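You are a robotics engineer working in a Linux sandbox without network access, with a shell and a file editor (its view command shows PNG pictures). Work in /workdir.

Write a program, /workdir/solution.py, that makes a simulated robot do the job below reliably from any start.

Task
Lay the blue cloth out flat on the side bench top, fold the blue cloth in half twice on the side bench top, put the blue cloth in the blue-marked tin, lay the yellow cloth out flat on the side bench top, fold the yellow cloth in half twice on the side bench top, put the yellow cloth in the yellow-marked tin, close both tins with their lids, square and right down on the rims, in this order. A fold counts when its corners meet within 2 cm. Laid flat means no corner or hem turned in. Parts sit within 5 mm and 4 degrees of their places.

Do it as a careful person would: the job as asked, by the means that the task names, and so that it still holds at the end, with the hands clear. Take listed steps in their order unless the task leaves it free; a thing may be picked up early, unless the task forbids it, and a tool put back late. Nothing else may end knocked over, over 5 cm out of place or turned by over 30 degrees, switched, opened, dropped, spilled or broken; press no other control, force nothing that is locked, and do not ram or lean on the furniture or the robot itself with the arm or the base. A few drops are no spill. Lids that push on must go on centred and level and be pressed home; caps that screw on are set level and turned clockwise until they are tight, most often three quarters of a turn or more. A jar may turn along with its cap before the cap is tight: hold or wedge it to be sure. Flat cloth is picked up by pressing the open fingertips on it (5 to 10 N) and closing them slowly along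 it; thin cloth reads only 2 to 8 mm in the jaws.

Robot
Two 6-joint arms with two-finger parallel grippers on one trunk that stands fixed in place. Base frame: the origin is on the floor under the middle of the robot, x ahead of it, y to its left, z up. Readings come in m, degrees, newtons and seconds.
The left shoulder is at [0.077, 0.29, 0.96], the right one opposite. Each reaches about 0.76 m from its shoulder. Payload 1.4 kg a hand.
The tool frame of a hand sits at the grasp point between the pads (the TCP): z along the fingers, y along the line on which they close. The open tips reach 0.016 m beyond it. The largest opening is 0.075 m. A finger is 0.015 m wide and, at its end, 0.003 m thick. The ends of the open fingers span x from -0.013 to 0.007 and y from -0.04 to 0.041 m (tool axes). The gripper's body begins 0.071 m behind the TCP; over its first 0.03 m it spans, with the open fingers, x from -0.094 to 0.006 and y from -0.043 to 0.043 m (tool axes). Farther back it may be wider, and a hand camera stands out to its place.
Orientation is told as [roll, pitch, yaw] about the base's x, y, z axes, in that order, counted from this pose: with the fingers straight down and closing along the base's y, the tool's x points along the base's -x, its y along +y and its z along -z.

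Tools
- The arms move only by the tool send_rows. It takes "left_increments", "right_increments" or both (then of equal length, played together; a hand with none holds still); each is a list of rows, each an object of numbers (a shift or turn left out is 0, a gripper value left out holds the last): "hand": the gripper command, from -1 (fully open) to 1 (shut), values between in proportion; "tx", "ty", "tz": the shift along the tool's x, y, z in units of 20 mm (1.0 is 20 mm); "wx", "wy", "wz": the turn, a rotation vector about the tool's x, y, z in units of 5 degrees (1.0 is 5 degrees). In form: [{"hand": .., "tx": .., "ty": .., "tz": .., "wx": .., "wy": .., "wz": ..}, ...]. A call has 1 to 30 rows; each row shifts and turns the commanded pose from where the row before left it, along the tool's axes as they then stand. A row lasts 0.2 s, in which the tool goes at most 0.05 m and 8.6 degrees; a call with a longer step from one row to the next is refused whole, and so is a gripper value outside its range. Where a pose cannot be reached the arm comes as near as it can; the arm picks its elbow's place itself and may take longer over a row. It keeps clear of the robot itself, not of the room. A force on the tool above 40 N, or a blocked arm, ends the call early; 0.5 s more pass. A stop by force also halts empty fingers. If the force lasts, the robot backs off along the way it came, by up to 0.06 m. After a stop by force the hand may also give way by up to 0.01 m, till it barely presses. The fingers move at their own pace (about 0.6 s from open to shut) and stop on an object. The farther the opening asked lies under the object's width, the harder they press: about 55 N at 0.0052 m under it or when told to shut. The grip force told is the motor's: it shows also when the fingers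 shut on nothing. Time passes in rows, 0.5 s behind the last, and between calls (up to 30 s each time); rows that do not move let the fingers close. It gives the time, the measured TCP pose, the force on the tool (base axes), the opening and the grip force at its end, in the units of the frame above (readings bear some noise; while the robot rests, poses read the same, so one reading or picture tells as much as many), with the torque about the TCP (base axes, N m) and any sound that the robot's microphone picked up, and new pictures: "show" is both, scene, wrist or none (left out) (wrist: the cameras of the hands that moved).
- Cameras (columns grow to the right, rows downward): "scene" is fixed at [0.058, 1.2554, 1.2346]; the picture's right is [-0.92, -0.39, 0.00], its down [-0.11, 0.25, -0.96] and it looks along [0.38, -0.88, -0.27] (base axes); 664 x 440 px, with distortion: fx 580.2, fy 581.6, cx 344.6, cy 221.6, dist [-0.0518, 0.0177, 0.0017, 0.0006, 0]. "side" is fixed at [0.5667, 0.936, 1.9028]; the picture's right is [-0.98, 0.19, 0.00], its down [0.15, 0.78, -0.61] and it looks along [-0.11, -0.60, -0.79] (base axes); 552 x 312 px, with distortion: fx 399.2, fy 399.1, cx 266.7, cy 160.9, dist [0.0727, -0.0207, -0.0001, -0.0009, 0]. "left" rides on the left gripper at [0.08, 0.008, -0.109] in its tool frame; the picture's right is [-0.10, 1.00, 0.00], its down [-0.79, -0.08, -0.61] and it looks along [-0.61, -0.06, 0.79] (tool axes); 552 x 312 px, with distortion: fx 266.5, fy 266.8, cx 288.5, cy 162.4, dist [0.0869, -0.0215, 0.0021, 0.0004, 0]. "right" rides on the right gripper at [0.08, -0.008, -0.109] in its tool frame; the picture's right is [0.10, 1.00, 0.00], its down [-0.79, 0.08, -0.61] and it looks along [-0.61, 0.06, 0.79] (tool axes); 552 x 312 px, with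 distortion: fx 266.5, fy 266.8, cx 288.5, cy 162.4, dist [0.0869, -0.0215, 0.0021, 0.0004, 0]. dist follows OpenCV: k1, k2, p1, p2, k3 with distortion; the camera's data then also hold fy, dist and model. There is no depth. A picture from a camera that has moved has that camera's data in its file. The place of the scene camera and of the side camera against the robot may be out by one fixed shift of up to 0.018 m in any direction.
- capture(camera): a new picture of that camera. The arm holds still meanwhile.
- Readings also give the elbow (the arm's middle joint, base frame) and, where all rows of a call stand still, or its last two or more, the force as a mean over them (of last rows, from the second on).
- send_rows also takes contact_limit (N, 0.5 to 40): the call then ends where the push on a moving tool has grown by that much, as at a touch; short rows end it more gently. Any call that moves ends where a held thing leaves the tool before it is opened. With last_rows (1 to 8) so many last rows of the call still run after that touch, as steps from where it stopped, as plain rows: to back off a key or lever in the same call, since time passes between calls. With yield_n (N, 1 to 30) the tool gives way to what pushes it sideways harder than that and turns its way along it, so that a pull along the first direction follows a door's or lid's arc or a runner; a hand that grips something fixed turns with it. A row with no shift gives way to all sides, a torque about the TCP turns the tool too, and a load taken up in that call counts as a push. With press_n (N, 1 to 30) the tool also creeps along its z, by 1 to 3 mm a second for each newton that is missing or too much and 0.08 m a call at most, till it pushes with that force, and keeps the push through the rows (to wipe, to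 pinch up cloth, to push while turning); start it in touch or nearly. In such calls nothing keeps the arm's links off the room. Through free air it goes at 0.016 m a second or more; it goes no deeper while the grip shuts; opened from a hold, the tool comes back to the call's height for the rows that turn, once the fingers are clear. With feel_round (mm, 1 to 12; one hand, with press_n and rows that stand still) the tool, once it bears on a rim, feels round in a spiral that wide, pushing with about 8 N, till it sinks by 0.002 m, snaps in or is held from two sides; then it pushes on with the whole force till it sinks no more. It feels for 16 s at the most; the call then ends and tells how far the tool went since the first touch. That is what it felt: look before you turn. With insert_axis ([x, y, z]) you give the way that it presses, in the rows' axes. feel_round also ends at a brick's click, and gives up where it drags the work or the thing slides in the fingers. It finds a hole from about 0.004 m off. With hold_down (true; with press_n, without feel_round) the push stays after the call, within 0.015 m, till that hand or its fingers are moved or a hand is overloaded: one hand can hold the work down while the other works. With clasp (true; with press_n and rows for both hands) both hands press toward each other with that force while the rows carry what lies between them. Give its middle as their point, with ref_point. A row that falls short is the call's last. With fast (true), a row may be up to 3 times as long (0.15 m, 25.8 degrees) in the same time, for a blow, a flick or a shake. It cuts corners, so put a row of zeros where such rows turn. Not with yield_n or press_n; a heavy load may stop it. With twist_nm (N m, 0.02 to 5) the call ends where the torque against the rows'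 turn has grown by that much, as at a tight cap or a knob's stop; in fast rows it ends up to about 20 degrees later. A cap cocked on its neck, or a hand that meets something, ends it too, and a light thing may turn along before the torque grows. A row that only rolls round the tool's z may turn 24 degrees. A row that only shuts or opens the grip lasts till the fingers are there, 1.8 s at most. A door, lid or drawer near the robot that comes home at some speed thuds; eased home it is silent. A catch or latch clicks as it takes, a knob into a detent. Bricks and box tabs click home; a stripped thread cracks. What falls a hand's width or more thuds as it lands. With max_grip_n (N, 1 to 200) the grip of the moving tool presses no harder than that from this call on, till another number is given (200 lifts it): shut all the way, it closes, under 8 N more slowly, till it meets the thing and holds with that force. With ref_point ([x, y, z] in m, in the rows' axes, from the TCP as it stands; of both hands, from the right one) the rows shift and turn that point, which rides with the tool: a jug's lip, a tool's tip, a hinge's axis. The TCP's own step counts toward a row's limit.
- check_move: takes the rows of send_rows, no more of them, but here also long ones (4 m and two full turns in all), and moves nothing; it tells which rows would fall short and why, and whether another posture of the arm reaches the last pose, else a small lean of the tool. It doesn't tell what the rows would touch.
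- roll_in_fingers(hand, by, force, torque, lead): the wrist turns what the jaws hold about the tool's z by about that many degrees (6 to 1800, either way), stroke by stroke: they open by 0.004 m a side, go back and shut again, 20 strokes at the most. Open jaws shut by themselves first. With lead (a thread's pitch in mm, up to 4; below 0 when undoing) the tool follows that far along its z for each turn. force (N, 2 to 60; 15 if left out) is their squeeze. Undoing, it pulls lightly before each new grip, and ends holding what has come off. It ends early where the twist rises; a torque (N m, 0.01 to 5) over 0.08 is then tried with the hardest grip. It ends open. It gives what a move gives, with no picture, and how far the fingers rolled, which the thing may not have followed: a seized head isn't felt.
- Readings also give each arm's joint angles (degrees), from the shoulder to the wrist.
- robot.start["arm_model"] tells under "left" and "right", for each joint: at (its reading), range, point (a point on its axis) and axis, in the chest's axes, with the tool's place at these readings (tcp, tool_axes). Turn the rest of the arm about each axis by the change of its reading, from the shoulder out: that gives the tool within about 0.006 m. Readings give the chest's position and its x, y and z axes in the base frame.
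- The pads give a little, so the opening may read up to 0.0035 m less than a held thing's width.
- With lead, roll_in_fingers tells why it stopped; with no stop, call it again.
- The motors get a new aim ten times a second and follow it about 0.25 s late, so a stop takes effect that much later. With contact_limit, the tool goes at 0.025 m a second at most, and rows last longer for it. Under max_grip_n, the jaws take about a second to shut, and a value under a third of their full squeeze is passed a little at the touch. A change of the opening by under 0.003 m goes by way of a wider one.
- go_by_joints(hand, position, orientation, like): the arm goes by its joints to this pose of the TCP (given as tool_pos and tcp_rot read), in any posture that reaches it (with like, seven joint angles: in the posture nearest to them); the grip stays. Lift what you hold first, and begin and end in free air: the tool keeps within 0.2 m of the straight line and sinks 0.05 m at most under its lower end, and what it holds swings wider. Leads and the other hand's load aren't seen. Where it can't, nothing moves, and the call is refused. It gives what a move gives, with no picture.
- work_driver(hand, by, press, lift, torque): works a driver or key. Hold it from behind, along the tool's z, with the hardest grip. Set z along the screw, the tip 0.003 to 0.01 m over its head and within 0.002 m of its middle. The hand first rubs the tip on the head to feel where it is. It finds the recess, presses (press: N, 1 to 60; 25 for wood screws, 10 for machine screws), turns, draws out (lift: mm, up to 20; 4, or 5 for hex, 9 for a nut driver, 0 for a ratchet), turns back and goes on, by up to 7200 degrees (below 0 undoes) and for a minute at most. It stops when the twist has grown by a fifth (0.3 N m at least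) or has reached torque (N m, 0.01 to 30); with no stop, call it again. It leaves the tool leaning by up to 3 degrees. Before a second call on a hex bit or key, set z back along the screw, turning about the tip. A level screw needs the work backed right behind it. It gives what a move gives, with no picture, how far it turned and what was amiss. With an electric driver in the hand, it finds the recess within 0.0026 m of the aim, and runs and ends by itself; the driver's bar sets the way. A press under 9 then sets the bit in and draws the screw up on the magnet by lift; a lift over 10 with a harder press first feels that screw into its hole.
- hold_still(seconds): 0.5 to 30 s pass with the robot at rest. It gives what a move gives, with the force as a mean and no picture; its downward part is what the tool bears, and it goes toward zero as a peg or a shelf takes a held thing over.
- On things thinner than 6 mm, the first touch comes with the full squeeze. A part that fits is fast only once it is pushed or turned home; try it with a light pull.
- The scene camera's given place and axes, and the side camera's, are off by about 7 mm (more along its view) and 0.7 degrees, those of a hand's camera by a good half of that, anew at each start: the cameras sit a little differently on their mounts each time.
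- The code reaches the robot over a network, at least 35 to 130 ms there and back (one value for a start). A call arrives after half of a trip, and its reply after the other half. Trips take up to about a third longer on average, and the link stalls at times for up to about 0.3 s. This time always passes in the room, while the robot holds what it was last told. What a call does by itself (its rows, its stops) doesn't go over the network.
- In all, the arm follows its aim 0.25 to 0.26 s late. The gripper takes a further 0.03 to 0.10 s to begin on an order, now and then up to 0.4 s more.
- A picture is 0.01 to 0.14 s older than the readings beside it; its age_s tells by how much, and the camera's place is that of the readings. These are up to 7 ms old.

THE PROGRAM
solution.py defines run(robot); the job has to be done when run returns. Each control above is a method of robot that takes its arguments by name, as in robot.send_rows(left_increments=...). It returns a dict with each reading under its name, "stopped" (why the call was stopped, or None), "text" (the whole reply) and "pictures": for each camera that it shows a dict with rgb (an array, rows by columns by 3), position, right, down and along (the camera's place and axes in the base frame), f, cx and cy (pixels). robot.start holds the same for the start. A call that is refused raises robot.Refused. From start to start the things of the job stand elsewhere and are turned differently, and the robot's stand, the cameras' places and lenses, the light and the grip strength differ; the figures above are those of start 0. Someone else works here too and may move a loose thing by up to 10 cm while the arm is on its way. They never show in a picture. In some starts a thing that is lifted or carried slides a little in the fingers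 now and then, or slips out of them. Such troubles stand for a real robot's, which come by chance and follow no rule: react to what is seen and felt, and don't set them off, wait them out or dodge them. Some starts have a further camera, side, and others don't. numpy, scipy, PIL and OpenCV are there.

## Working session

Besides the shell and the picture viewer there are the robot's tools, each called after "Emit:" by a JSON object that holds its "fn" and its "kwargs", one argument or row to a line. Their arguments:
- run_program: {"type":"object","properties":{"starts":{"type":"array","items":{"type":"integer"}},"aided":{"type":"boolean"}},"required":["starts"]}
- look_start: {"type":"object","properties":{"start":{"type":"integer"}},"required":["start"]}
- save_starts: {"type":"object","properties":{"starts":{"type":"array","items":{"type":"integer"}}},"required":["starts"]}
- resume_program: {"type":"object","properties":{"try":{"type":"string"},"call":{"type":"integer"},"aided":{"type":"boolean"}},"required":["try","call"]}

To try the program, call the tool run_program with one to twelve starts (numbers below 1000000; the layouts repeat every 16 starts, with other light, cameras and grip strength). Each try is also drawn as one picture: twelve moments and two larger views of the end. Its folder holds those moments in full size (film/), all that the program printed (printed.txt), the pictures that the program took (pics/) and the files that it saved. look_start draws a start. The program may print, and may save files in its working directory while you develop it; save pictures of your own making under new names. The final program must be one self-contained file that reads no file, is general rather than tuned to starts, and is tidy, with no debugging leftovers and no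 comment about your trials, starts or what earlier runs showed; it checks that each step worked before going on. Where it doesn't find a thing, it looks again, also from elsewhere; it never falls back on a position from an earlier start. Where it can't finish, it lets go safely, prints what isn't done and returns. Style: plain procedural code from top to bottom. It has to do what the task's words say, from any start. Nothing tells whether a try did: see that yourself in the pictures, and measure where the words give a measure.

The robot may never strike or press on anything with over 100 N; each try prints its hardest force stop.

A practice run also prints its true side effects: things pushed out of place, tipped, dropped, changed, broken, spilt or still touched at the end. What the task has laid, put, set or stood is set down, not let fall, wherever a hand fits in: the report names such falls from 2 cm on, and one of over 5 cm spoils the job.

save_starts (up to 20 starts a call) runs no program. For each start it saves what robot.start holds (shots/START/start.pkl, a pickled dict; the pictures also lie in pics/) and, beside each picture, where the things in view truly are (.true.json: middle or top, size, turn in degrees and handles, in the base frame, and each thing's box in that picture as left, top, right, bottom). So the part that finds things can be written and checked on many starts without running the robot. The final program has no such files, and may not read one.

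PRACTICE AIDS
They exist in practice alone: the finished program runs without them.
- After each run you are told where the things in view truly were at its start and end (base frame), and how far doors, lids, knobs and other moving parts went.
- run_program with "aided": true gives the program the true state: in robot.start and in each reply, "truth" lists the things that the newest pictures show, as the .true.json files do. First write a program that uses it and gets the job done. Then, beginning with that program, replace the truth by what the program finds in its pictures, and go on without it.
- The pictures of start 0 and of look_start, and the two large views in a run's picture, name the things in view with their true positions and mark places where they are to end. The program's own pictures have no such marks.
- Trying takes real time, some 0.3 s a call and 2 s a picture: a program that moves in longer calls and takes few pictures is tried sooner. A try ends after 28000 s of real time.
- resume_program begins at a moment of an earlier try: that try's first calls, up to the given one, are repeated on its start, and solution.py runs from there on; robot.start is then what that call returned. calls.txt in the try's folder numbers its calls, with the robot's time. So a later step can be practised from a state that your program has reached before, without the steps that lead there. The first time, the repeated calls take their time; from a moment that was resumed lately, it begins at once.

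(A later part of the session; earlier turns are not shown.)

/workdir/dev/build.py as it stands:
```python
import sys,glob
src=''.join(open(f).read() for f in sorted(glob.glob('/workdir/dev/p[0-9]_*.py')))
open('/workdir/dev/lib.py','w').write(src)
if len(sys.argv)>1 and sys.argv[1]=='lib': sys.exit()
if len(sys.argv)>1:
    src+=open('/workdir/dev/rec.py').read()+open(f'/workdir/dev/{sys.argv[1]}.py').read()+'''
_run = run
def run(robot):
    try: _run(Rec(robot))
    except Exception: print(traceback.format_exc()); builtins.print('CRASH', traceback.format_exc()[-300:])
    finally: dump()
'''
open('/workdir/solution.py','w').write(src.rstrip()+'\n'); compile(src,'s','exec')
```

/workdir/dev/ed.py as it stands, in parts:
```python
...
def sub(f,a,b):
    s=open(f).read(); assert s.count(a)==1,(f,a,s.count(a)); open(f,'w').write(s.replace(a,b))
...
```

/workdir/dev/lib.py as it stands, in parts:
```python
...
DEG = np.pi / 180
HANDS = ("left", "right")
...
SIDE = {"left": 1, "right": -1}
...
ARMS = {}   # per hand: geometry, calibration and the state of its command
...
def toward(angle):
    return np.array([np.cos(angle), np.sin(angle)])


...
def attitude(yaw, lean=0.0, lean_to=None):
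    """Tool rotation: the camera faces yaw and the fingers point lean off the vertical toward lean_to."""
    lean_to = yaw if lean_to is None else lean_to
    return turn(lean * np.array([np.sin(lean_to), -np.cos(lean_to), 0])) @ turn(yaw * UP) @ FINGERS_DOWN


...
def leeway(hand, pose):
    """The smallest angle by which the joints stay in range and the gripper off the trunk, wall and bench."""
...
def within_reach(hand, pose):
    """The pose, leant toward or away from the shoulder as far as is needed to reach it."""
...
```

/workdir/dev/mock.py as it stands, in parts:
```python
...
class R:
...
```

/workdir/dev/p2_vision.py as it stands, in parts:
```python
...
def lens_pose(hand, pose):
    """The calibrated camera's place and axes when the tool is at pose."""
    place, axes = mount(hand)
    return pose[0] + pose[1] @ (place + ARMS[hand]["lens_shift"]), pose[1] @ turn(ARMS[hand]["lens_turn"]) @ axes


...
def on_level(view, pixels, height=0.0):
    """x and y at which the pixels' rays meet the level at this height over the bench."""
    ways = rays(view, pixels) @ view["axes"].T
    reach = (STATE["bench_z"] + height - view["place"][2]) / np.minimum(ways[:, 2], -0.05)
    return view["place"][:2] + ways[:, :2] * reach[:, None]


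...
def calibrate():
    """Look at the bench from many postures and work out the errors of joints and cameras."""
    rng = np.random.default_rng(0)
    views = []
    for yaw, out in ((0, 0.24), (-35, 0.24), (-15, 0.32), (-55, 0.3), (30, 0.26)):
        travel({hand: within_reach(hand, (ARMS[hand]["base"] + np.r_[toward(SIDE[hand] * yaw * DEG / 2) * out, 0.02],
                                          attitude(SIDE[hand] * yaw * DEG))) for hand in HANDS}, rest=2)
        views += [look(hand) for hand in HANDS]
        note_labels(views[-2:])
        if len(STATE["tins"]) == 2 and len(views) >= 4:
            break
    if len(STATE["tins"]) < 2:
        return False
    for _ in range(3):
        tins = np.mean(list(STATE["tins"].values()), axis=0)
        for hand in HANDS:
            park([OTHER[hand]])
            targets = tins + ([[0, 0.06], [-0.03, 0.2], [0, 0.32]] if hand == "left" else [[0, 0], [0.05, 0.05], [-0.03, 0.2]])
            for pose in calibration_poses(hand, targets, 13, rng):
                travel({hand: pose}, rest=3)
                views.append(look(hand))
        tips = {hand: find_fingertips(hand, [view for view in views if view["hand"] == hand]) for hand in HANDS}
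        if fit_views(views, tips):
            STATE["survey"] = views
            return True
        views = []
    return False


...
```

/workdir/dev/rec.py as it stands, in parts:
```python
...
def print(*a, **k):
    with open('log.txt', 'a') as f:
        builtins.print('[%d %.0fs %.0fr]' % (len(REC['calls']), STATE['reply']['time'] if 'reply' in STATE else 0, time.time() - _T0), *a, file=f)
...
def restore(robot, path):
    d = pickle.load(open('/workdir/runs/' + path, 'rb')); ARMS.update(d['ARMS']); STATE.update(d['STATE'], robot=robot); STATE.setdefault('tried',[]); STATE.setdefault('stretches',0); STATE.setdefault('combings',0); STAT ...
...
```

```bash
cd /workdir/dev; cat p6_fold.py p8_run.py x_flat.py rec.py
```

```text
# ---------------------------------------------------------------- folding

ROUNDS = 30  # of looking at a cloth and doing what it needs next


def side_middle(shape, ends):
    """The point of the outline that lies half way between two corners."""
    return shape["outline"][np.linalg.norm(shape["outline"] - ends[:, None], axis=2).max(0).argmin()]


def fold_fault(shape, folds):
    """By how much the outline is off that of a cloth that is folded in half this often."""
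    sides = np.sort(cv2.minAreaRect(shape["outline"].astype(np.float32))[1])
    print("extent", folds, np.round(sides * 1e3), "fill %.2f" % (shape["area"] / sides.prod()))
    return max(np.abs(sides - np.array([0.52, 1.03 / folds]) * CLOTH).max(), (0.9 - shape["area"] / sides.prod()) * CLOTH)


def first_fold(colour, shape):
    """Lift the cloth by the middles of its side hems, so that it hangs doubled, and lay it down with the corners trailing."""
    corners, grips = outline_corners(shape), {}
    for hand, ends in zip(HANDS, (corners[[3, 2]], corners[[0, 1]])):
        yaw = heading(ends[1] - ends[0]) - SIDE[hand] * np.pi / 2
        grips[hand] = make_grip(hand, shape, side_middle(shape, ends), yaw, 15, margin=0.007)
    if not (all(grips.values()) and pinch(colour, grips, 1)):
        return False
    plan = dict(line=toward(np.pi / 2), rotations={hand: turn((-SIDE[hand] * np.pi / 2 - grip["yaw"]) * UP) @ grip["rotation"]
                                                   for hand, grip in grips.items()})
    middle = work_spot(colour, CLOTH / 2, 0.04)
    STATE["cloths"][colour] = around(middle, 0.13)
    route = ((-0.145, 0.135), (-0.135, 0.115), (-0.055, 0.085), (0.005, 0.03), (0.023, 0.012), (0.035, 0.008))
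    if not (hang(plan, middle + [route[0][0], 0], route[0][1]) and [rep("hang")]
            and carry([edge_at(plan, middle + [ahead, 0], up) for ahead, up in route[1:]], stride=0.012)):
        return False
    slip_off(dict.fromkeys(HANDS, np.array([0.025, 0])))
    rep("fold1")
    return True


def tin_lean(colour):
    """By how many degrees the right hand has to lean to reach into the tin."""
    return next((lean for lean in range(0, 43, 3)
                 if leeway("right", tip_pose(STATE["tins"][colour], 0.01, attitude(tins_yaw(), lean * DEG))) > 0), 0)


def brush(hand, spot, way):
    """Stroke the fingertips this way over a hem that stands up, and press it flat at the spot."""
    floor = spot[2] - STATE["bench_z"]
    poses = [within_reach(hand, tip_pose(spot[:2] - way * back, floor + up, aimed(hand)[1])) for back, up in (
        (0.06, 0.055), (0.06, 0.035), (0.055, 0.02), (0.046, 0.015), (0.037, 0.014), (0.028, 0.013), (0.02, 0.012), (0.012, 0.011),
        (0.005, 0.009), (0, 0.005), (0, 0))]
    move({hand: poses[0]}, gaps={hand: 0}, rest=1)
    play({hand: poses}, push=[0] * len(poses) + [3], rest=3, free=False)
    rise([hand], 0.06, stride=0.02)


def scoop(hand, colour, grip, back, up):
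    """Scoop up the hems and peel them back; where a layer stays behind, lay the others back on it."""
    if not (grip and pinch(colour, {hand: grip}, 1)):
        return False
    rep("pinched")
    way = unit(grip["bite"][0] - grip["bite"][1])
    hem, along = grip["bite"][0] - way * 0.016, toward(grip["yaw"])
    if not carry([{hand: tip_pose(jaws(grip) - way * back, up, grip["rotation"])}], stride=0.012, rest=2):
        return False
    view = look(hand)
    strip = np.array([[above(hem - way * inward + along * aside, 0.002) for inward in np.arange(0, 0.015, 0.002)]
                      for aside in np.arange(-0.024, 0.02, 0.002)])
    own, bare = (sample(view, mask, strip).sum() for mask in cloth_and_ground(view, colour))
    print("left behind", round(own), round(bare)); rep("peeled")
    if own <= bare / 2:
        return True
    STATE["deeper"] = min(STATE["deeper"] + 0.006, 0.012)
    if carry([{hand: tip_pose(jaws(grip) + way * ahead, height, grip["rotation"])} for ahead, height in ((-0.008, 0.035), (0.002, 0.012))],
             stride=0.01):
        slip_off({hand: way * 0.014})
        for aside in (0, -0.022):
            brush(hand, above(hem + along * aside, 0.003), way)
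        rep("laid back")
    return False


def second_fold(colour, shape):
    """Scoop up both layers at the right, turn that half over on to the left one and draw the square within the right hand's reach."""
    corners = find_quad(shape)
    way = unit(corners[3] - corners[0])
    grip = make_grip("left", shape, corners[0] + 0.25 * (corners[1] - corners[0]), heading(way) - np.pi / 2,
                     gap=0.036 + STATE["deeper"], layers=2, push=9, hover=0.025)
    if not scoop("left", colour, grip, 0.055, 0.075):
        return False
    start, rotation = grip["bite"][1], attitude(grip["yaw"])
    length = 2 * ((corners[0] + corners[3]) / 2 - start) @ way + 0.002
    route = [{"left": leant(tip_pose(start + way * ahead, up, rotation), roll * DEG, heading(-way))} for ahead, up, roll in (
        (length / 2, 0.088, 20), (length - 0.055, 0.078, 35), (length - 0.022, 0.052, 45),
        (length - 0.004, 0.025, 45), (length, 0.01, 45), (length + 0.022, 0.03, 45), (length + 0.022, 0.06, 0))]
    if not carry(route[:-2], stride=0.012, rest=1):
        return False
    move({"left": here("left", 0.016)}, gaps={"left": 0.02}, rest=2, free=False)
    carry(route[-2:], stride=0.012)
    rep("off")
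    STATE["cloths"][colour] = around(corners.mean(0) - way * 0.05, 0.09)
    brush("left", above(corners[3] - way * 0.006 + unit(corners[2] - corners[3]) * 0.016, 0.003), way)
    rep("fold2")
    first, last = (within_reach("left", tip_pose(corners.mean(0) + way * ahead, 0.003, rotation)) for ahead in (0.035, -0.075))
    if put_down("left", first, 4):
        move({"left": last}, stride=0.008, push=4, rest=1, free=False)
    rep("drawn")
    return rise(["left"], CLEAR, stride=0.02)


def stow(colour, shape):
    """Scoop the folded cloth up by the hems next to its corners and trail it into its tin; tell whether it left the bench."""
    park(["left"])
    locate_tins()
    corners, tin, square = find_quad(shape), STATE["tins"][colour], tins_yaw()
    yaw = heading(corners[2] - corners[3])
    grip = make_grip("right", shape, corners[3] + 0.4 * (corners[2] - corners[3]), yaw, tin_lean(colour),
                     gap=0.044 + STATE["deeper"], layers=4, push=11, hover=0.03)
    if not scoop("right", colour, grip, 0.038, 0.062):
        return False
    way, offsets = toward(square + np.pi / 2), shape["outline"] - jaws(grip)
    ends, length = offsets @ toward(yaw), (offsets @ toward(yaw - np.pi / 2)).max()
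    spot, rotation = tin - toward(square) * (ends.min() + ends.max()) / 2, turn((square - yaw) * UP) @ grip["rotation"]
    lift = [{"right": tip_pose(jaws(grip) - way * back * length, up, grip["rotation"])} for back, up in ((0.8, length), (1, 0.16))]
    route = [{"right": tip_pose(spot + way * aside, up, rotation)} for aside, up in (
        (0.12, 0.16), (-0.055, 0.16), (-0.055, length + 0.02), (0.4 * length - 0.055, 0.9 * length),
        (0.7 * length - 0.055, 0.65 * length), (0.93 * length - 0.055, 0.35 * length), (length - 0.055, 0.012))]
    if carry(lift, stride=0.015, rest=2) and [rep("hang")] and carry(route[:2], stride=0.02, rest=3) and carry(route[2:], stride=0.01, rest=1):
        rep("in")
        slip_off({"right": way * 0.014})
        rep("off")
        brush("right", above(spot + toward(square) * (ends.min() + 0.018) + way * 0.055, 0.006), way)
        rep("stowed")
        print("tin", np.round(tin * 1e3))
    return True


def lies_in_tin(colour):
    """Tell whether the cloth covers the word in its tin and keeps within the rim."""
    tin = STATE["tins"][colour]
    views = views_of("right", around(tin, 0.1), 3, True)
    rim = tin + square_sides(tins_yaw(), RIM, (0,), (-0.004,))[0]
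    rim = np.dstack([rim, np.full(rim.shape[:2], STATE["bench_z"] + TIN_HEIGHT)])
    over = sum(sample(view, tint(view, colour), rim) for view in views) > len(views) - 0.5
    print("in tin?", np.sum(over), [find_lettering(view, colour) is None for view in views])
    return np.sum(over) < 2 and all(find_lettering(view, colour) is None for view in views)


def fetch_back(colour):
    """Pinch up a cloth that lies in or on the tins and bring it back to the free part of the bench."""
    middle = np.mean(list(STATE["tins"].values()), axis=0)
    views = views_of("right", around(middle, 0.2), 3)
    points = grid(middle, 0.3, 0.003, 0.008)
    cloth = sum(sample(view, tint(view, colour), points) for view in views) > len(views) / 2
    off = np.min([np.abs((points[..., :2] - tin) @ turn(tins_yaw() * UP)[:2, :2]).max(2) for tin in STATE["tins"].values()], axis=0)
    if any(find_lettering(view, colour) is not None for view in views):
        cloth &= np.abs(points[..., :2] - STATE["tins"][colour]).max(2) > TIN / 2
    depth = ndimage.distance_transform_edt(cloth & (np.abs(off - TIN / 2) > 0.012)) * 0.003
    if depth.max() < 0.012:
        return False
    spot = points.reshape(-1, 3)[depth.argmax(), :2]
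    yaw = heading(spot - ARMS["right"]["base"][:2])
    over = within_reach("right", tip_pose(spot, 0.02, attitude(yaw)))
    grip = dict(bite=[spot + way * toward(yaw + np.pi / 2) * PINCH_GAP / 2 for way in (1, -1)], rotation=over[1], layers=0, push=PINCH_PUSH)
    if travel({"right": within_reach("right", tip_pose(spot, CLEAR, over[1]))}, gaps={"right": PINCH_GAP}) \
            and move({"right": over}, stride=0.015) and not shut_on({"right": grip}):
        STATE["cloths"][colour] = around(work_spot(colour), 0.16)
        carry([{"right": here("right", 0.3)}, {"right": here("right", 0.3, work_spot(colour) - spot)}])
        set_down(colour)
    return True


def put_away(colour):
    """Lay the cloth flat, fold it twice and put it in its tin; a fold that has gone wrong is opened again."""
    folds = 0
    for count in range(ROUNDS):
        if OVER(): return False
        set_down(colour)
        park(["right"])
        shape, spare = survey_cloth(colour), 0.02 * (count / ROUNDS) ** 2
        STATE["shape"] = shape; DEV("state"); mark("round")
        if shape is None:
            park(["left"])
            if not fetch_back(colour):
                return False
            folds = 0
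        elif folds == 2 and fold_fault(shape, 2) < 0.018 + spare:
            if stow(colour, shape):
                set_down(colour)
                if lies_in_tin(colour):
                    del STATE["cloths"][colour]
                    return True
                fetch_back(colour)
                folds = 0
        elif folds and fold_fault(shape, 1) < 0.014 + spare:
            if second_fold(colour, shape):
                STATE["deeper"] = 0
            folds = 2
        elif flatten(colour, shape, 0.008 + 1.5 * spare):
            first_fold(colour, shape)
            folds, STATE["deeper"] = 1, 0
        else:
            folds = 0
    return False


# ---------------------------------------------------------------- the job

def do_job():
    """Do the steps in their order; return what is left undone."""
    if not calibrate():
        return ["anything: the tins and the bench top weren't recognised"]
    find_bench(STATE["survey"])
    park(["right"])
    for colour in COLOURS:
        STATE["colour"] = colour
        for _ in range(3):
            if colour not in STATE["cloths"]:
                search_bench()
        if not (colour in STATE["cloths"] and put_away(colour)):
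            return [f"folding and putting away the {each} cloth" for each in COLOURS[COLOURS.index(colour):]] + ["closing the tins"]
    park(["left"])
    return [f"closing the {colour}-marked tin" for colour in COLOURS[::-1] if not close_tin(colour)]


def run(robot):
    set_up(robot)
    undone = do_job()
    set_down(None)
    park()
    print("not done: " + "; ".join(undone) if undone else "all steps done")

LIMIT=1050
def OVER(): return STATE['reply']['time']>LIMIT
K={4:0,7:1,14:2,36:3,39:2,21:0,53:3,16:1}.get(START,START)
V=dict(comb=(135,150)[K%2],beyond=(.004,.011,.018),pace=(.005,.011)[K//2%2])
def run(robot):
    begin(robot)
    for colour in COLOURS[::1-2*(START//16%2)]:
        STATE['colour']=colour; print('COLOUR',colour,V)
        if not put_away(colour): break

# ================= DEV ONLY =================
import os, pickle, time, sys, traceback, builtins, copy
REC = dict(views=[], calls=[], notes=[])
START = int(os.getcwd().split('start')[-1].split('_')[0]) if 'start' in os.getcwd() else -1
_T0 = time.time()
def print(*a, **k):
    with open('log.txt', 'a') as f:
        builtins.print('[%d %.0fs %.0fr]' % (len(REC['calls']), STATE['reply']['time'] if 'reply' in STATE else 0, time.time() - _T0), *a, file=f)
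np.set_printoptions(precision=3, suppress=True, linewidth=200)
class Rec:
    def __init__(s, robot): s.r = robot; s.start = robot.start; s.Refused = robot.Refused
    def __getattr__(s, name):
        def call(**k):
            try: out = getattr(s.r, name)(**k)
            except s.r.Refused:
                print('refused',name); raise
            REC['calls'].append(dict(name=name, out={a: b for a, b in out.items() if a not in ('pictures', 'text', 'truth')}, cmd={h:ARMS[h]['command'] for h in ARMS},by=[f.name for f in traceback.extract_stack()[-6:-1]]))
            if name == 'capture': REC['truth'] = out.get('truth')
            for line in out['text'].splitlines():
                if 'sound' in line or 'heard' in line or 'short' in line: print('   >>', line[:200])
            return out
        return call
_look = look
def keep(v, tag):
    d = {k: x for k, x in v.items() if k != 'rgb'}
    d.update(png=cv2.imencode('.png', v['rgb'])[1], tag=tag, colour=STATE.get('colour'), truth=REC.get('truth'), call=len(REC['calls']), time=STATE['reply']['time']); v['id'] = d['id'] = len(REC['views']); REC['views'].append(d)
def look(hand, tag=None):
    v = _look(hand); v['truth'] = REC.get('truth')
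    keep(v, tag or '/'.join(f.name for f in traceback.extract_stack()[-4:-1] if f.name[0] != '<')); return v
def snap(cam, tag=''):
    v = dict(STATE['robot'].capture(camera=cam)['pictures'][cam]); v['hand'] = cam; keep(v, tag); return v
def truth(name, cam='side', tag=None):
    for c in (cam, 'scene'):
        if c not in STATE['robot'].start['pictures'] and c == 'side' and not REC.get('resumed'): continue
        if tag: snap(c, tag)
        else: STATE['robot'].capture(camera=c)
        t = [t for t in REC['truth'] or [] if t['name'] == name]
        if t: return t if 'lid' in name else t[0]
def mark(name):
    STATE['reply'] = STATE['robot'].hold_still(seconds=0.5)
    n = len(REC['calls']) + REC.get('base', 0)
    pickle.dump(dict(ARMS=ARMS, STATE={k: v for k, v in STATE.items() if k not in ('robot', 'survey')}, n=n), open(f'mark_{n}.pkl', 'wb')); print('MARK', name, n)
def restore(robot, path):
    d = pickle.load(open('/workdir/runs/' + path, 'rb')); ARMS.update(d['ARMS']); STATE.update(d['STATE'], robot=robot); STATE.setdefault('tried',[]); STATE.setdefault('stretches',0); STATE.setdefault('combings',0); STATE.setdefault('deeper',0); STATE.setdefault('lids',{}); STATE.setdefault('closed',[]); REC.update(base=d['n'], resumed=True)
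def dump():
    print('cpu %.0f'%time.process_time())
    pickle.dump(dict(REC, ARMS=ARMS, STATE={k: v for k, v in STATE.items() if k not in ('robot', 'survey')}), open('data.pkl', 'wb'))
def frame_fix(robot):
    T={t['name']:t for t in robot.start.get('truth') or []}
    if 'blue-marked tin' not in T or 'yellow-marked tin' not in T: return
    a,b=(np.array(T[c+'-marked tin']['top'][:2]) for c in COLOURS); p,q=(STATE['tins'][c] for c in COLOURS)
    R=turn(UP*(heading(q-p)-heading(b-a)))[:2,:2]; STATE['fix']=(R,(p+q)/2-R@(a+b)/2)
def mine(P):
    P=np.array(P,float); R,t=STATE['fix']; return np.concatenate([P[...,:2]@R.T+t,P[...,2:]-0.73],-1)
def DEV(tag,grip=None):
    if grip is not None and 'target' not in grip: return
    t=truth(STATE['colour']+' cloth',tag=None if grip is not None else tag,cam='side' if grip is not None else 'scene') if 'fix' in STATE else None
    c=np.full((4,3),np.nan) if t is None else mine(t['own_corners'])
    if grip is not None:
        d=np.linalg.norm(c[:,:2]-grip['target'],axis=1); r=STATE['reply']
        print('  pinch',tag,np.round(grip['target'],2),'yaw %.0f lean %.0f'%(grip['yaw']/DEG,np.arccos(-grip['rotation'][2,2]*.99999)/DEG),'corner',d.argmin(),'off %.0f'%(d.min()*1e3),fingers(tag,grip['bite'][1] if grip['layers'] else np.mean(grip['bite'],0),unit(grip['bite'][1]-grip['bite'][0])))
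    elif t is not None and tag!='taut': print(tag,'open',t['lies_open'],'top %.0f'%((t['top_z']-.73)*1e3),'sides',np.round(np.linalg.norm(c-np.roll(c,1,0),axis=1)*1e3),'diag',np.round(np.linalg.norm(c[:2]-c[2:],axis=1)*1e3),'z',np.round(c[:,2]*1e3))
    return t
_cloth_shape=cloth_shape
def cloth_shape(views,*a,**k):
    s=_cloth_shape(views,*a,**k); REC.setdefault('shapes',[]).append(([v.get('id') for v in views],a,k,sys._getframe(1).f_code.co_name)); return s
def begin(robot):
    set_up(robot); calibrate(); frame_fix(robot); find_bench(STATE['survey']); park(['right']); search_bench(); print('bench',STATE['near'],STATE['far'],{c:o.mean(0) for c,o in STATE['cloths'].items()}); mark('cal')
def rep(tag):
    n=STATE['colour']+' cloth'; t=truth(n,cam='scene',tag=tag) or truth(n) or truth(n,cam='right')
    if not t: return print(tag,'no truth')
    c=mine(t['own_corners'])*1e3; d=np.linalg.norm(c[:,None]-c,axis=2); I=lambda v:str(np.round(v).astype(int).tolist()).replace(' ','')
    if d.max()>130:
        P=min([((0,1),(3,2)),((0,3),(1,2))],key=lambda P:d[P[0]]+d[P[1]]); P=sorted(P,key=lambda p:-c[p[0],1]); s='pairs '+' '.join('%.0f %s+%s'%(d[p],I(c[p[0]]),I(c[p[1]]-c[p[0]])) for p in P)
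    else: s='all %.0f at %s %s'%(d.max(),I(c.mean(0)[:2]),I(c-np.r_[c.mean(0)[:2],0]))
    print(tag,s,'top %.0f'%((t['top_z']-.73)*1e3),t.get('lies_open'),*[I((tip_of(measured(h))-above([0,0],0))*1e3)+'%.1f'%(STATE['reply'][h+'_finger_gap']*1e3) for h in HANDS if ARMS[h]['gap']==0])
    return t
def MARK(plan):
    STATE['plan']=plan; rep('pinched'); mark('pinched'); return True
def variant():
    import fcntl
    with open('/workdir/dev/queue.txt','r+') as f:
        fcntl.flock(f,fcntl.LOCK_EX); L=f.read().splitlines(); f.seek(0); f.truncate(); f.write('\n'.join(L[1:]))
    print('VARIANT',L[0]); return eval('dict(%s)'%L[0])
def fingers(hand,origin,inward):
    p=measured(hand); r=STATE['reply']; g=r[hand+'_finger_gap']; y=p[1][:,1]*np.sign(p[1][:2,1]@inward); t=tip_of(p)-above(origin,0)
    o,i=t-y*g/2,t+y*g/2; F=np.array(r[hand+'_contact_force']); T=np.array(r[hand+'_ft_torque'])
    return 'gap %.1f tilt %.1f outer %.0f,%.1f inner %.0f,%.1f F %.0f,%.0f T %.2f'%(g*1e3,np.arcsin(y[2])/DEG,o[:2]@inward*1e3,o[2]*1e3,i[:2]@inward*1e3,i[2]*1e3,F[:2]@inward,F[2],T[:2]@[inward[1],-inward[0]])
def LREP(tag,grip,colour=None):
    lid=composed(measured('right'),inverse(grip)); T={}
    for cam in ('right','left'):
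        STATE['robot'].capture(camera=cam)
        for t in REC['truth'] or []: T.setdefault(t['name'],[]).append(t)
        if 'square tin lid' in T and 'strapped tin pair' in T: break
    if 'square tin lid' not in T: return print(tag,'no truth')
    t=min(T['square tin lid'],key=lambda t:distance(mine(t['centre']),lid[0])); c=lid[0]+lid[1][:,2]*.0175-above([0,0],0); r=STATE['reply']
    s='%s true-mine %s yaw %.1f tilt %s gap %.1f F %s'%(tag,np.round((mine(t['centre'])-c)*1e3),wrap(t['yaw']*DEG+heading(STATE['fix'][0][:,0])-heading(lid[1][:,0]),np.pi/2)/DEG,t['tilt'],r['right_finger_gap']*1e3,np.round(r['right_contact_force']))
    if colour and 'strapped tin pair' in T:
        p=T['strapped tin pair'][0]; q=np.array(p['centre'][:2])+toward(p['yaw']*DEG+np.pi/2)*(.091 if colour=='yellow' else -.091)
        s+=' | off tin %s z %.0f yaw %.0f pair %s %s'%(np.round((t['centre'][:2]-q)*1e3),(t['centre'][2]-.7475)*1e3,wrap(t['yaw']-p['yaw'],90),p['centre'][:2],p['yaw'])
    print(s)
def restore_at(robot,run,n):
    d=pickle.load(open(f'/workdir/runs/{run}/data.pkl','rb')); ARMS.update(d['ARMS']); STATE.update(d['STATE'],robot=robot,reply=robot.start,tried=[]); REC.update(base=n,resumed=True)
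    k=n-d.get('base',0)
    while 'left_tool_pos' not in d['calls'][k-1]['out']: k-=1
    STATE['reply']=dict(d['calls'][k-1]['out'],text='')
    for h in HANDS: ARMS[h].update(command=d['calls'][k-1]['cmd'][h],going=np.zeros(6),gap=OPEN,adrift=False); take_reading(h)
    t=truth(STATE['colour']+' cloth'); c=mine(t['own_corners'])[:,:2]; STATE['cloths'][STATE['colour']]=around(c.mean(0),0.15)
def EAR(tag):
    n=STATE['colour']+' cloth'; t=truth(n,cam='scene',tag='ear '+tag) or truth(n)
    if not t: return
    c=mine(t['own_corners'])*1e3; k=1 if c[1,0]<c[3,0] else 3
    print(' ear',tag,'x %.0f z %.0f diag %.0f'%(c[k,0]-STATE['near']*1e3,c[k,2],np.linalg.norm(c[1]-c[3])),'lag',[round((tip_of(measured(h))-tip_of(aimed(h)))[0]*1e3) for h in HANDS])
```

```bash
cd /workdir/dev; sed -n 340,399p p1_arm.py; sed -n 1,22p p2_vision.py; cat ../runs/079_start53/log.txt | head; ls ../runs/079_start53 ../runs/079_start53/pics; cat ed.py N; cat mock.py | head -60
```

```text
    way = heading(tip_of(poses["right"]) - tip_of(poses["left"])) if len(poses) == 2 else 0
    for lean in np.arange(0, 45, 3) * DEG:
        option = {hand: within_reach(hand, leant(pose, SIDE[hand] * lean, way)) for hand, pose in poses.items()}
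        if len(poses) == 1 or clearance(option) > ARM_ROOM:
            break
    return option


def joint_path(hand, goal):
    """Poses along an even turn of all joints to goal, kept above the lower of its two ends."""
    first, last = joints_for(hand, aimed(hand)), joints_for(hand, goal)
    count = max(steps_between(aimed(hand), goal, 0.04, 7 * DEG), int(np.abs(last - first).max() / (9 * DEG)))
    floor = min(aimed(hand)[0][2], goal[0][2])
    path = [true_pose(hand, first + (last - first) * k / count, 0) for k in range(1, count + 1)]
    return [within_reach(hand, (np.r_[position[:2], max(position[2], floor)], rotation))
            for position, rotation in path[:-1]] + [goal]


def rest_pose(hand):
    base = ARMS[hand]["base"]
    return base + [0.26, SIDE[hand] * 0.1, -0.01], attitude(SIDE[hand] * 10 * DEG, 8 * DEG)


def regain(hand):
    """Give an empty hand whose command was cut short a known one again."""
    arm = ARMS[hand]
    position, rotation = chain(hand, joints_for(hand, within_reach(hand, measured(hand))))[1]
    angles = Rotation.from_matrix(rotation @ FINGERS_DOWN).as_euler("xyz", degrees=True)
    try:
        STATE["reply"] = STATE["robot"].go_by_joints(hand=hand, position=position.tolist(), orientation=angles.tolist())
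    except STATE["robot"].Refused:
        return
    arm.update(command=(position, rotation), going=np.zeros(6), adrift=False)
    take_reading(hand)


def travel(goals, **options):
    """Go through free air to the goals; an empty hand that is in the way makes room first."""
    rise(goals, CLEAR)
    for hand in goals:
        if ARMS[hand]["adrift"]:
            regain(hand)
    paths = {hand: joint_path(hand, goal) for hand, goal in goals.items()}
    count = max(len(path) for path in paths.values())
    room = min(clearance({hand: path[min(k, len(path) - 1)] for hand, path in paths.items()}) for k in range(count))
    if room < min(ARM_ROOM, clearance({}) - 0.002):
        idle = [hand for hand in HANDS if hand not in goals and ARMS[hand]["gap"] > 0]
        rise(idle, CLEAR)
        move({hand: aside(hand, aimed(hand)) for hand in idle or goals})
        play({hand: joint_path(hand, rest_pose(hand) if idle else aside(hand, goals[hand])) for hand in idle or goals})
        paths = {hand: joint_path(hand, goal) for hand, goal in goals.items()}
    return play(paths, **options)


def aside(hand, pose):
    return within_reach(hand, (pose[0] + [0, SIDE[hand] * 0.09, 0.01], pose[1]))


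def park(hands=HANDS):
    travel({hand: rest_pose(hand) for hand in hands}, gaps={hand: OPEN for hand in hands})

# ---------------------------------------------------------------- cameras

def mount(hand):
    """A hand camera's nominal place and axes (right, down, along) in its tool frame."""
    s = SIDE[hand]
    axes = np.array([[-0.0975 * s, -0.7871, -0.609], [0.9952, -0.0771 * s, -0.0597 * s], [0.0, -0.612, 0.7909]])
    return np.array([0.0801, 0.0079 * s, -0.1094]), Rotation.from_matrix(axes).as_matrix()


def lens_pose(hand, pose):
    """The calibrated camera's place and axes when the tool is at pose."""
    place, axes = mount(hand)
    return pose[0] + pose[1] @ (place + ARMS[hand]["lens_shift"]), pose[1] @ turn(ARMS[hand]["lens_turn"]) @ axes


def place_view(view):
    view["tool"] = true_pose(view["hand"], view["joints"], view["going"])
    view["place"], view["axes"] = lens_pose(view["hand"], view["tool"])


def look(hand):
[15 14s 19r] Traceback (most recent call last):
  File "solution.py", line 2141, in run
    try: _run(Rec(robot))
         ~~~~^^^^^^^^^^^^
  File "solution.py", line 2134, in run
    begin(robot)
    ~~~~~^^^^^^^
  File "solution.py", line 2082, in begin
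    set_up(robot); calibrate(); frame_fix(robot); find_bench(STATE['survey']); park(['right']); search_bench(); print('bench',STATE['near'],STATE['far'],{c:o.mean(0) for c,o in STATE['cloths'].items()}); mark('cal')
                                ~~~~~~~~~^^^^^^^
../runs/079_start53:
calls.txt
data.pkl
film
film.png
log.txt
pics
printed.txt
solution.py

../runs/079_start53/pics:
000_left.json
000_left.png
000_right.json
000_right.png
000_scene.json
000_scene.png
000_side.json
000_side.png
002_left.json
002_left.png
003_right.json
003_right.png
006_left.json
006_left.png
007_right.json
007_right.png
009_left.json
009_left.png
010_right.json
010_right.png
013_left.json
013_left.png
014_right.json
014_right.png
016_left.json
016_left.png
017_right.json
017_right.png
import re
def sub(f,a,b):
    s=open(f).read(); assert s.count(a)==1,(f,a,s.count(a)); open(f,'w').write(s.replace(a,b))
def fn(f,name,new):
    s=open(f).read(); m=re.search(r'^def %s\(.*?(?=^\S|\Z)'%name,s,re.S|re.M); assert m,name
    open(f,'w').write((s[:m.start()]+(new.strip('\n')+'\n\n\n' if new else '')+s[m.end():]).rstrip('\n')+'\n')
#!/bin/bash
/workdir/dev/M "$@" | grep -vE "COLOUR|tins moved|left behind 0 |\] tin |ear out|in tin\? 0 .True, True, True" | sed 's/ sides \[[^]]*\]//; s/top [0-9]* diag/d/; s/stroked.*/stroked/; s/ top [0-9]* [0-9.]* \[.*//; s/ISNT True/IS/g; s/ lag.*//; s/ near [0-9]*$//; s/flat? area/A/; s/\.\]/]/g' | tr '\n' '~' | sed 's/~\[[0-9]*\] \(A \|ear in\|stroked\|extent\|no stance\|comb\)/ \1/g; s/ear in/|/g; s/ \[[^]]*\] \(P\|comb\|stroked\)/ \1/g' | tr '~' '\n' | cut -c1-200
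# dry run of motion code with an ideal robot; shapes come from recorded marks
import sys,os,pickle; os.makedirs('/tmp/m_start0',exist_ok=True); os.chdir('/tmp/m_start0'); open('log.txt','w')
exec(open('/workdir/solution.py').read())
class R:
    Refused=KeyError; start=dict(pictures={})
    def send_rows(s,**k):
        r=dict(STATE['reply'],stopped=None,text=''); n=0
        for h in HANDS:
            if h+'_increments' not in k: continue
            n=len(k[h+'_increments']); assert all(np.isfinite(list(x.values())).all() for x in k[h+'_increments'])
            p,m=chain(h,ARMS[h]['joints'])[1]; r[h+'_tool_pos']=p; r[h+'_tcp_rot']=Rotation.from_matrix(m@FINGERS_DOWN).as_euler('xyz',degrees=True); r[h+'_finger_gap']=max(ARMS[h]['gap'],.002)
            if leeway(h,aimed(h))<-DEG: print('LEEWAY',h,leeway(h,aimed(h))/DEG,[f.name for f in traceback.extract_stack()[-5:-1]])
        if clearance({})<.02: print('CLEAR',clearance({}))
        r['time']+=n*.2+.6; return r
    def hold_still(s,**k): return STATE['reply']
def approach(hand,colour,grip): return travel({hand:closing_pose(grip,0,.06)},gaps={hand:distance(*grip['bite'])}) and move({hand:closing_pose(grip,0,.02)})
truth=lambda *a,**k:None; look=lambda *a:None
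def at(m): restore(R(),m); STATE['colour']=STATE.get('colour','blue'); return STATE['shape']
exec(sys.stdin.read())
builtins.print(open('log.txt').read())
```

```bash
cd /workdir; python3 -c "
import cv2,numpy as np,glob
f=sorted(glob.glob('runs/079_start53/pics/0[0-9][1-9]_*.png')+glob.glob('runs/079_start53/pics/010_*.png'))[:6]
I=[cv2.imread(x) for x in f]
cv2.imwrite('view/a.png',np.vstack([np.hstack(I[k:k+2]) for k in (0,2,4)]))
"
```

```text
(no output)
```

View /workdir/view/a.png

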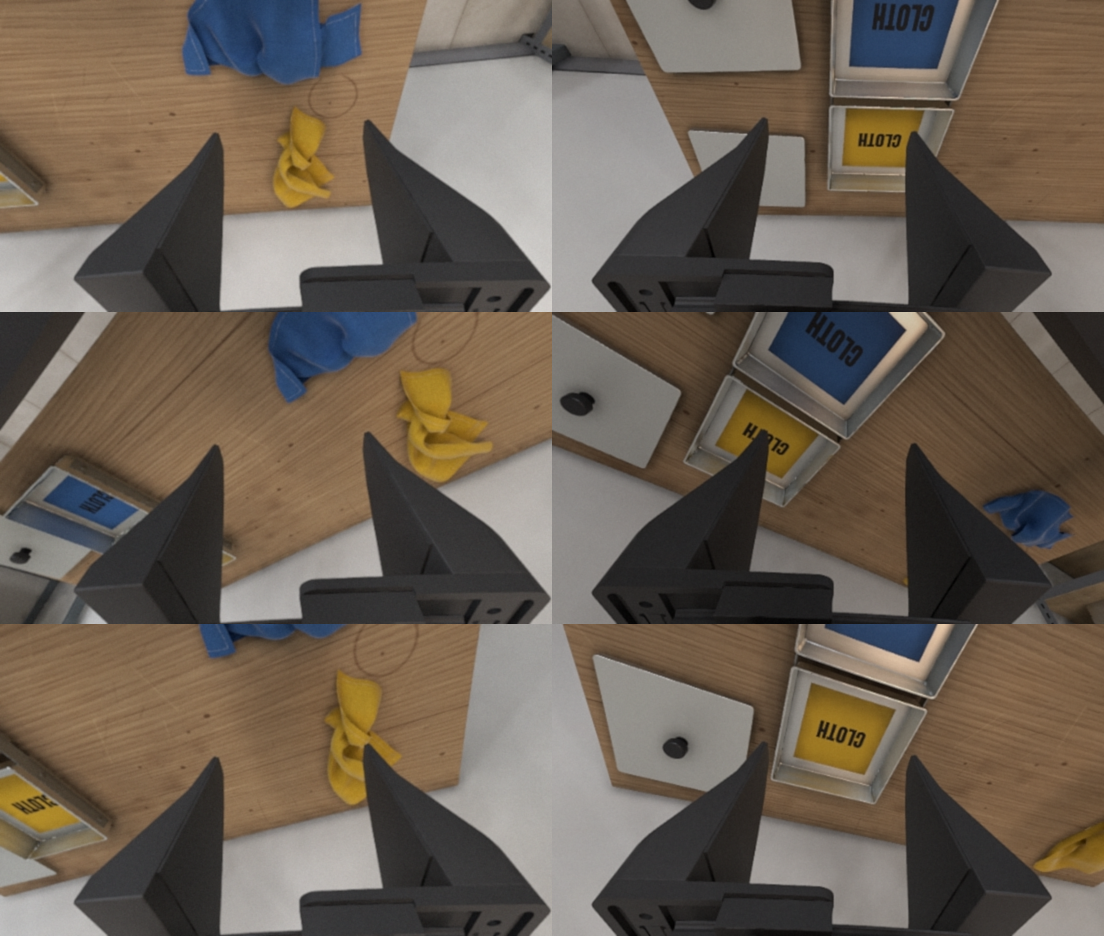

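```bash
cd /workdir/dev; python3 - <<'E'
from ed import *
sub('p2_vision.py','''for yaw, out in ((0, 0.24), (-35, 0.24), (-15, 0.32), (-55, 0.3), (30, 0.26)):''','''for yaw, out, lean in ((0, 0.24, -9), (-35, 0.24, 0), (-15, 0.32, 0), (0, 0.24, -18), (-55, 0.3, 0), (30, 0.26, 0), (0, 0.3, 15)):''')
sub('p2_vision.py','attitude(SIDE[hand] * yaw * DEG))) for hand in HANDS}, rest=2)','attitude(SIDE[hand] * yaw * DEG, lean * DEG))) for hand in HANDS}, rest=2)')
E
python3 build.py x_flat; ls ../runs/079_start4/ | head -40; python3 mock.py <<'E'
import glob
m=sorted(glob.glob('/workdir/runs/079_start4/mark_*'))[0]
restore(R(),m[14:])
for yaw, out, lean in ((0, 0.24, -9), (-35, 0.24, 0), (-15, 0.32, 0), (0, 0.24, -18), (-55, 0.3, 0), (30, 0.26, 0), (0, 0.3, 15)):
  for hand in HANDS:
    p=(ARMS[hand]["base"] + np.r_[toward(SIDE[hand] * yaw * DEG / 2) * out, 0.02],attitude(SIDE[hand] * yaw * DEG, lean * DEG)); q=within_reach(hand,p)
    v=dict(ARMS[hand]['lens']); v['place'],v['axes']=lens_pose(hand,q)
    print(hand,yaw,lean,leeway(hand,p)/DEG,leeway(hand,q)/DEG,on_level(v,[[288,0],[288,120]]).ravel())
E
./N 079 4 36 19 21 14
```

```text
calls.txt
data.pkl
film
film.png
log.txt
mark_154.pkl
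mark_200.pkl
mark_232.pkl
mark_245.pkl
mark_267.pkl
mark_309.pkl
mark_342.pkl
mark_355.pkl
mark_368.pkl
mark_413.pkl
mark_438.pkl
mark_477.pkl
mark_521.pkl
mark_596.pkl
mark_71.pkl
mark_84.pkl
pics
printed.txt
solution.py
[0 290s 0r] left 0 -9 3.954499736918298 3.954499736918298 [0.227 0.306 0.37  0.291]
[0 290s 0r] right 0 -9 2.592671865141362 2.592671865141362 [ 0.229 -0.304  0.371 -0.289]
[0 290s 0r] left -35 0 11.599467935181147 11.599467935181147 [0.264 0.253 0.378 0.153]
[0 290s 0r] right -35 0 10.52562107756661 10.52562107756661 [ 0.264 -0.25   0.377 -0.152]
[0 290s 0r] left -15 0 8.25417876870035 8.25417876870035 [0.345 0.273 0.487 0.219]
[0 290s 0r] right -15 0 6.519564773475169 6.519564773475169 [ 0.347 -0.27   0.486 -0.217]
[0 290s 0r] left 0 -18 -3.5091553334707415 1.3813557156834066 [0.212 0.306 0.355 0.291]
[0 290s 0r] right 0 -18 -5.130875971200944 1.647034679200202 [ 0.223 -0.304  0.364 -0.289]
[0 290s 0r] left -55 0 9.912021547248981 9.912021547248981 [0.311 0.193 0.385 0.061]
[0 290s 0r] right -55 0 8.47237279088156 8.47237279088156 [ 0.31  -0.19   0.383 -0.06 ]
[0 290s 0r] left 30 0 11.287731004084222 11.287731004084222 [0.278 0.355 0.416 0.417]
[0 290s 0r] right 30 0 10.060027272673866 10.060027272673866 [ 0.281 -0.354  0.417 -0.415]
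[0 290s 0r] left 0 15 20.942567605230963 20.942567605230963 [0.39  0.306 0.572 0.288]
[0 290s 0r] right 0 15 21.218280858683542 21.218280858683542 [ 0.392 -0.304  0.573 -0.286]

== 079_start4
[83] S 0.3 P -1 cost 12.1
[153] S 0.65 P 1 cost 3.1
[199] S 0.92 d [331 292] z [2 1 1 1] A 0.96 [25 6 30 -1 33 11] [176 112 118 120] comb 0 swing -2 lead right cost 14 -34.0
[215] move cut short: out of reach
[231] S 0.89 d [325 297] z [ 2 -16 -27 1] A 0.93 [-1 7 33 21 24 18] [127 108 112 106] [12 13 14 9] no stance no stance
[244] S 0.89 d [325 297] z [ 2 -16 -27 1] A 0.94 [ 4 6 28 20 23 18] [168 107 123 108] comb 0 swing 1 lead right cost 14 -21.0
[251] move cut short: out of reach
[266] S 0.89 d [325 297] z [ 2 -16 -27 1] A 0.93 [-1 7 32 24 23 20] [174 111 115 111] P 1 cost 4.6
[308] S 0.95 d [335 298] z [2 1 1 1] A 1.00 [18 2 21 3 26 7] [162 136 111 115] comb 0 swing -2 lead right cost 14 -39.0
[325] move cut short: out of reach
[341] S 0.89 d [328 299] z [ 4 -22 -27 1] A 0.92 [ 1 1 31 30 24 19] [131 101 114 112] [12 10 13 10] no stance no stance
[354] S 0.89 d [328 299] z [ 4 -22 -27 1] A 0.93 [ 2 3 31 25 25 17] [133 104 112 108] [14 10 14 10] no stance no stance
[367] S 0.89 d [328 299] z [ 4 -22 -27 1] A 0.91 [ 2 2 32 26 24 19] [117 107 111 90] P 1 cost 4.0
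[412] S 0.97 d [345 331] z [1 1 1 1] A 1.03 [ 4 -0 -0 10 12 -3] [119 108 109 115] stroked
[437] S 0.99 d [340 347] z [1 1 1 1] A 1.05 [ 1 0 -1 -4 -5 3] [115 113 108 117] [-3 -0 -4 -1]
[462] fold1 pairs 18 [360,211,1]+[-17,-7,0] 5 [342,-36,1]+[-5,0,0] top 18 0.51
[476] S 0.51 extent 1 [124 247] fill 0.97
[500] fold2 all 29 at [346,208] [[-8,-5,12],[2,12,21],[-6,-8,1],[12,0,1]]
[520] S 0.29 extent 2 [124 140] fill 0.93
[557] stowed all 44 at [253,-94] [[-9,14,33],[0,12,26],[0,-13,5],[9,-14,5]]
[566] in tin? 18 [True, True, True]
[595] S 0.23
== 079_start36
[83] S 0.3 P -1 cost 11.8 IS True IS True IS True
[129] S 0.31
[158] S 0.26 P 1 cost 14.7
[186] move cut short: out of reach
[206] S 0.29 P -1 cost 11.8
[253] S 0.76 A 0.80 [-0 10 69 38 30 49] [ 97 155 100 149] P -1 cost 5.1
[280] move cut short: stopped in row 9 (left hand): the force on the tool passed its limit at 40 N (the readings are from after the stop)
[297] S 0.9 d [336 294] z [1 1 2 1] A 0.96 [-3 4 26 23 6 29] [117 138 106 133] stroked stroked
[334] S 0.94 d [337 316] z [1 1 2 1] A 1.00 [-1 -0 4 15 3 10] [101 126 104 110] stroked stroked
[376] S 0.96 d [339 321] z [1 1 1 1] A 1.01 [ 5 1 1 10 2 9] [ 97 128 99 164] comb 3 swing 11 lead left cost 45 -21.0 | x 17 z 1 diag 333 | x 18 z 1 diag 326 | x 23 z 1 diag 322
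[419] S 0.94 d [336 322] z [1 1 1 1] A 0.99 [-1 -1 11 20 6 14] [ 99 138 104 162] comb 3 swing 11 lead left cost 45 -21.0 | x 25 z 1 diag 328 | x 26 z 1 diag 329 | x 25 z 1 diag 331
[462] S 0.96 d [337 328] z [1 1 1 1] A 1.02 [-2 -2 6 16 4 8] [ 99 124 102 160] P 1 cost 2.0 IS True IS True IS True
[518] S 0.8 d [272 295] z [1 1 1 1] A 0.84 [ 0 51 3 73 55 42] [102 131 170 150] P -1 cost 3.3
[559] S 0.94 d [326 329] z [17 1 4 1] A 1.00 [ 2 3 16 6 7 12] [117 133 91 102] stroked stroked
== 079_start19
[80] S 0.39
[108] S 0.32 P -1 cost 11.4
[165] S 0.47 P 1 cost 6.1
[212] S 0.75 P -1 cost 1.2
[256] S 0.94 d [337 326] z [ 9 11 3 1] A 1.02 [-5 6 -3 9 -2 7] [101 133 69 108] stroked
[285] S 0.95 d [344 330] z [ 5 11 3 1] A 1.05 [-4 1 -0 -7 -8 1] [101 112 98 105] [-6 0 -7 -6]
[314] fold1 pairs 5 [341,161,1]+[-4,-1,2] 25 [355,-68,1]+[-20,-15,1] top 14 0.49
[328] S 0.49 extent 1 [126 251] fill 0.98
[352] fold2 all 42 at [344,155] [[-4,10,1],[8,-28,13],[4,10,6],[-8,8,1]]
[373] S 0.28 extent 2 [125 133] fill 0.97
[410] stowed all 29 at [523,-142] [[1,8,5],[-1,-19,18],[3,4,7],[-4,7,5]]
[431] S 0.37 P 1 cost 6.3 IS False IS False IS False
[476] S 0.32
[502] S 0.31 P -1 cost 11.1 IS True IS True IS True
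[548] S 0.3 P -1 cost 12.0 IS True IS True IS True
[592] S 0.29 P -1 cost 14.1 IS True IS True IS True
== 079_start21
[80] S 0.3
[106] S 0.41 P -1 cost 10.7
[150] S 0.47 P 1 cost 6.8
[209] S 0.72 P 1 cost 9.6
[257] S 0.47 P -1 cost 1.7
[301] S 0.45 P -1 cost 5.2
[344] S 0.45 P -1 cost 4.2
[385] S 0.46 P -1 cost 5.5
[415] move cut short: stopped in row 10 (left hand): the force on the tool passed its limit at 40 N (the readings are from after the stop)
[432] S 0.47 P 1 cost 5.2
[477] S 0.51 P 1 cost 11.0 IS True IS True IS True
[518] S 0.47 P 1 cost 7.5
== 079_start14
[83] S 0.32 P 1 cost 11.7 IS True
[106] S 0.32 P -1 cost 14.7 IS True IS True IS True
[154] S 0.33 P 1 cost 17.2 IS True
[180] S 0.33 P -1 cost 9.8 IS True IS True IS True
[223] S 0.33 P -1 cost 14.6 IS True IS True IS True
[272] S 0.33 P -1 cost 19.6 IS False IS False IS False
[313] S 0.33 P 1 cost 21.3 IS True
[338] S 0.33 P -1 cost 24.6 IS True IS True IS True
[384] S 0.33 P 1 cost 24.9 IS True
[410] S 0.33
[436] S 0.38 P -1 cost 9.7 IS True IS True IS True
[480] S 0.39 P -1 cost 8.7
[529] S 0.39 P -1 cost 10.5 IS True IS True IS True
[574] S 0.37 P -1 cost 11.4
[624] S 0.42 P -1 cost 6.2
```

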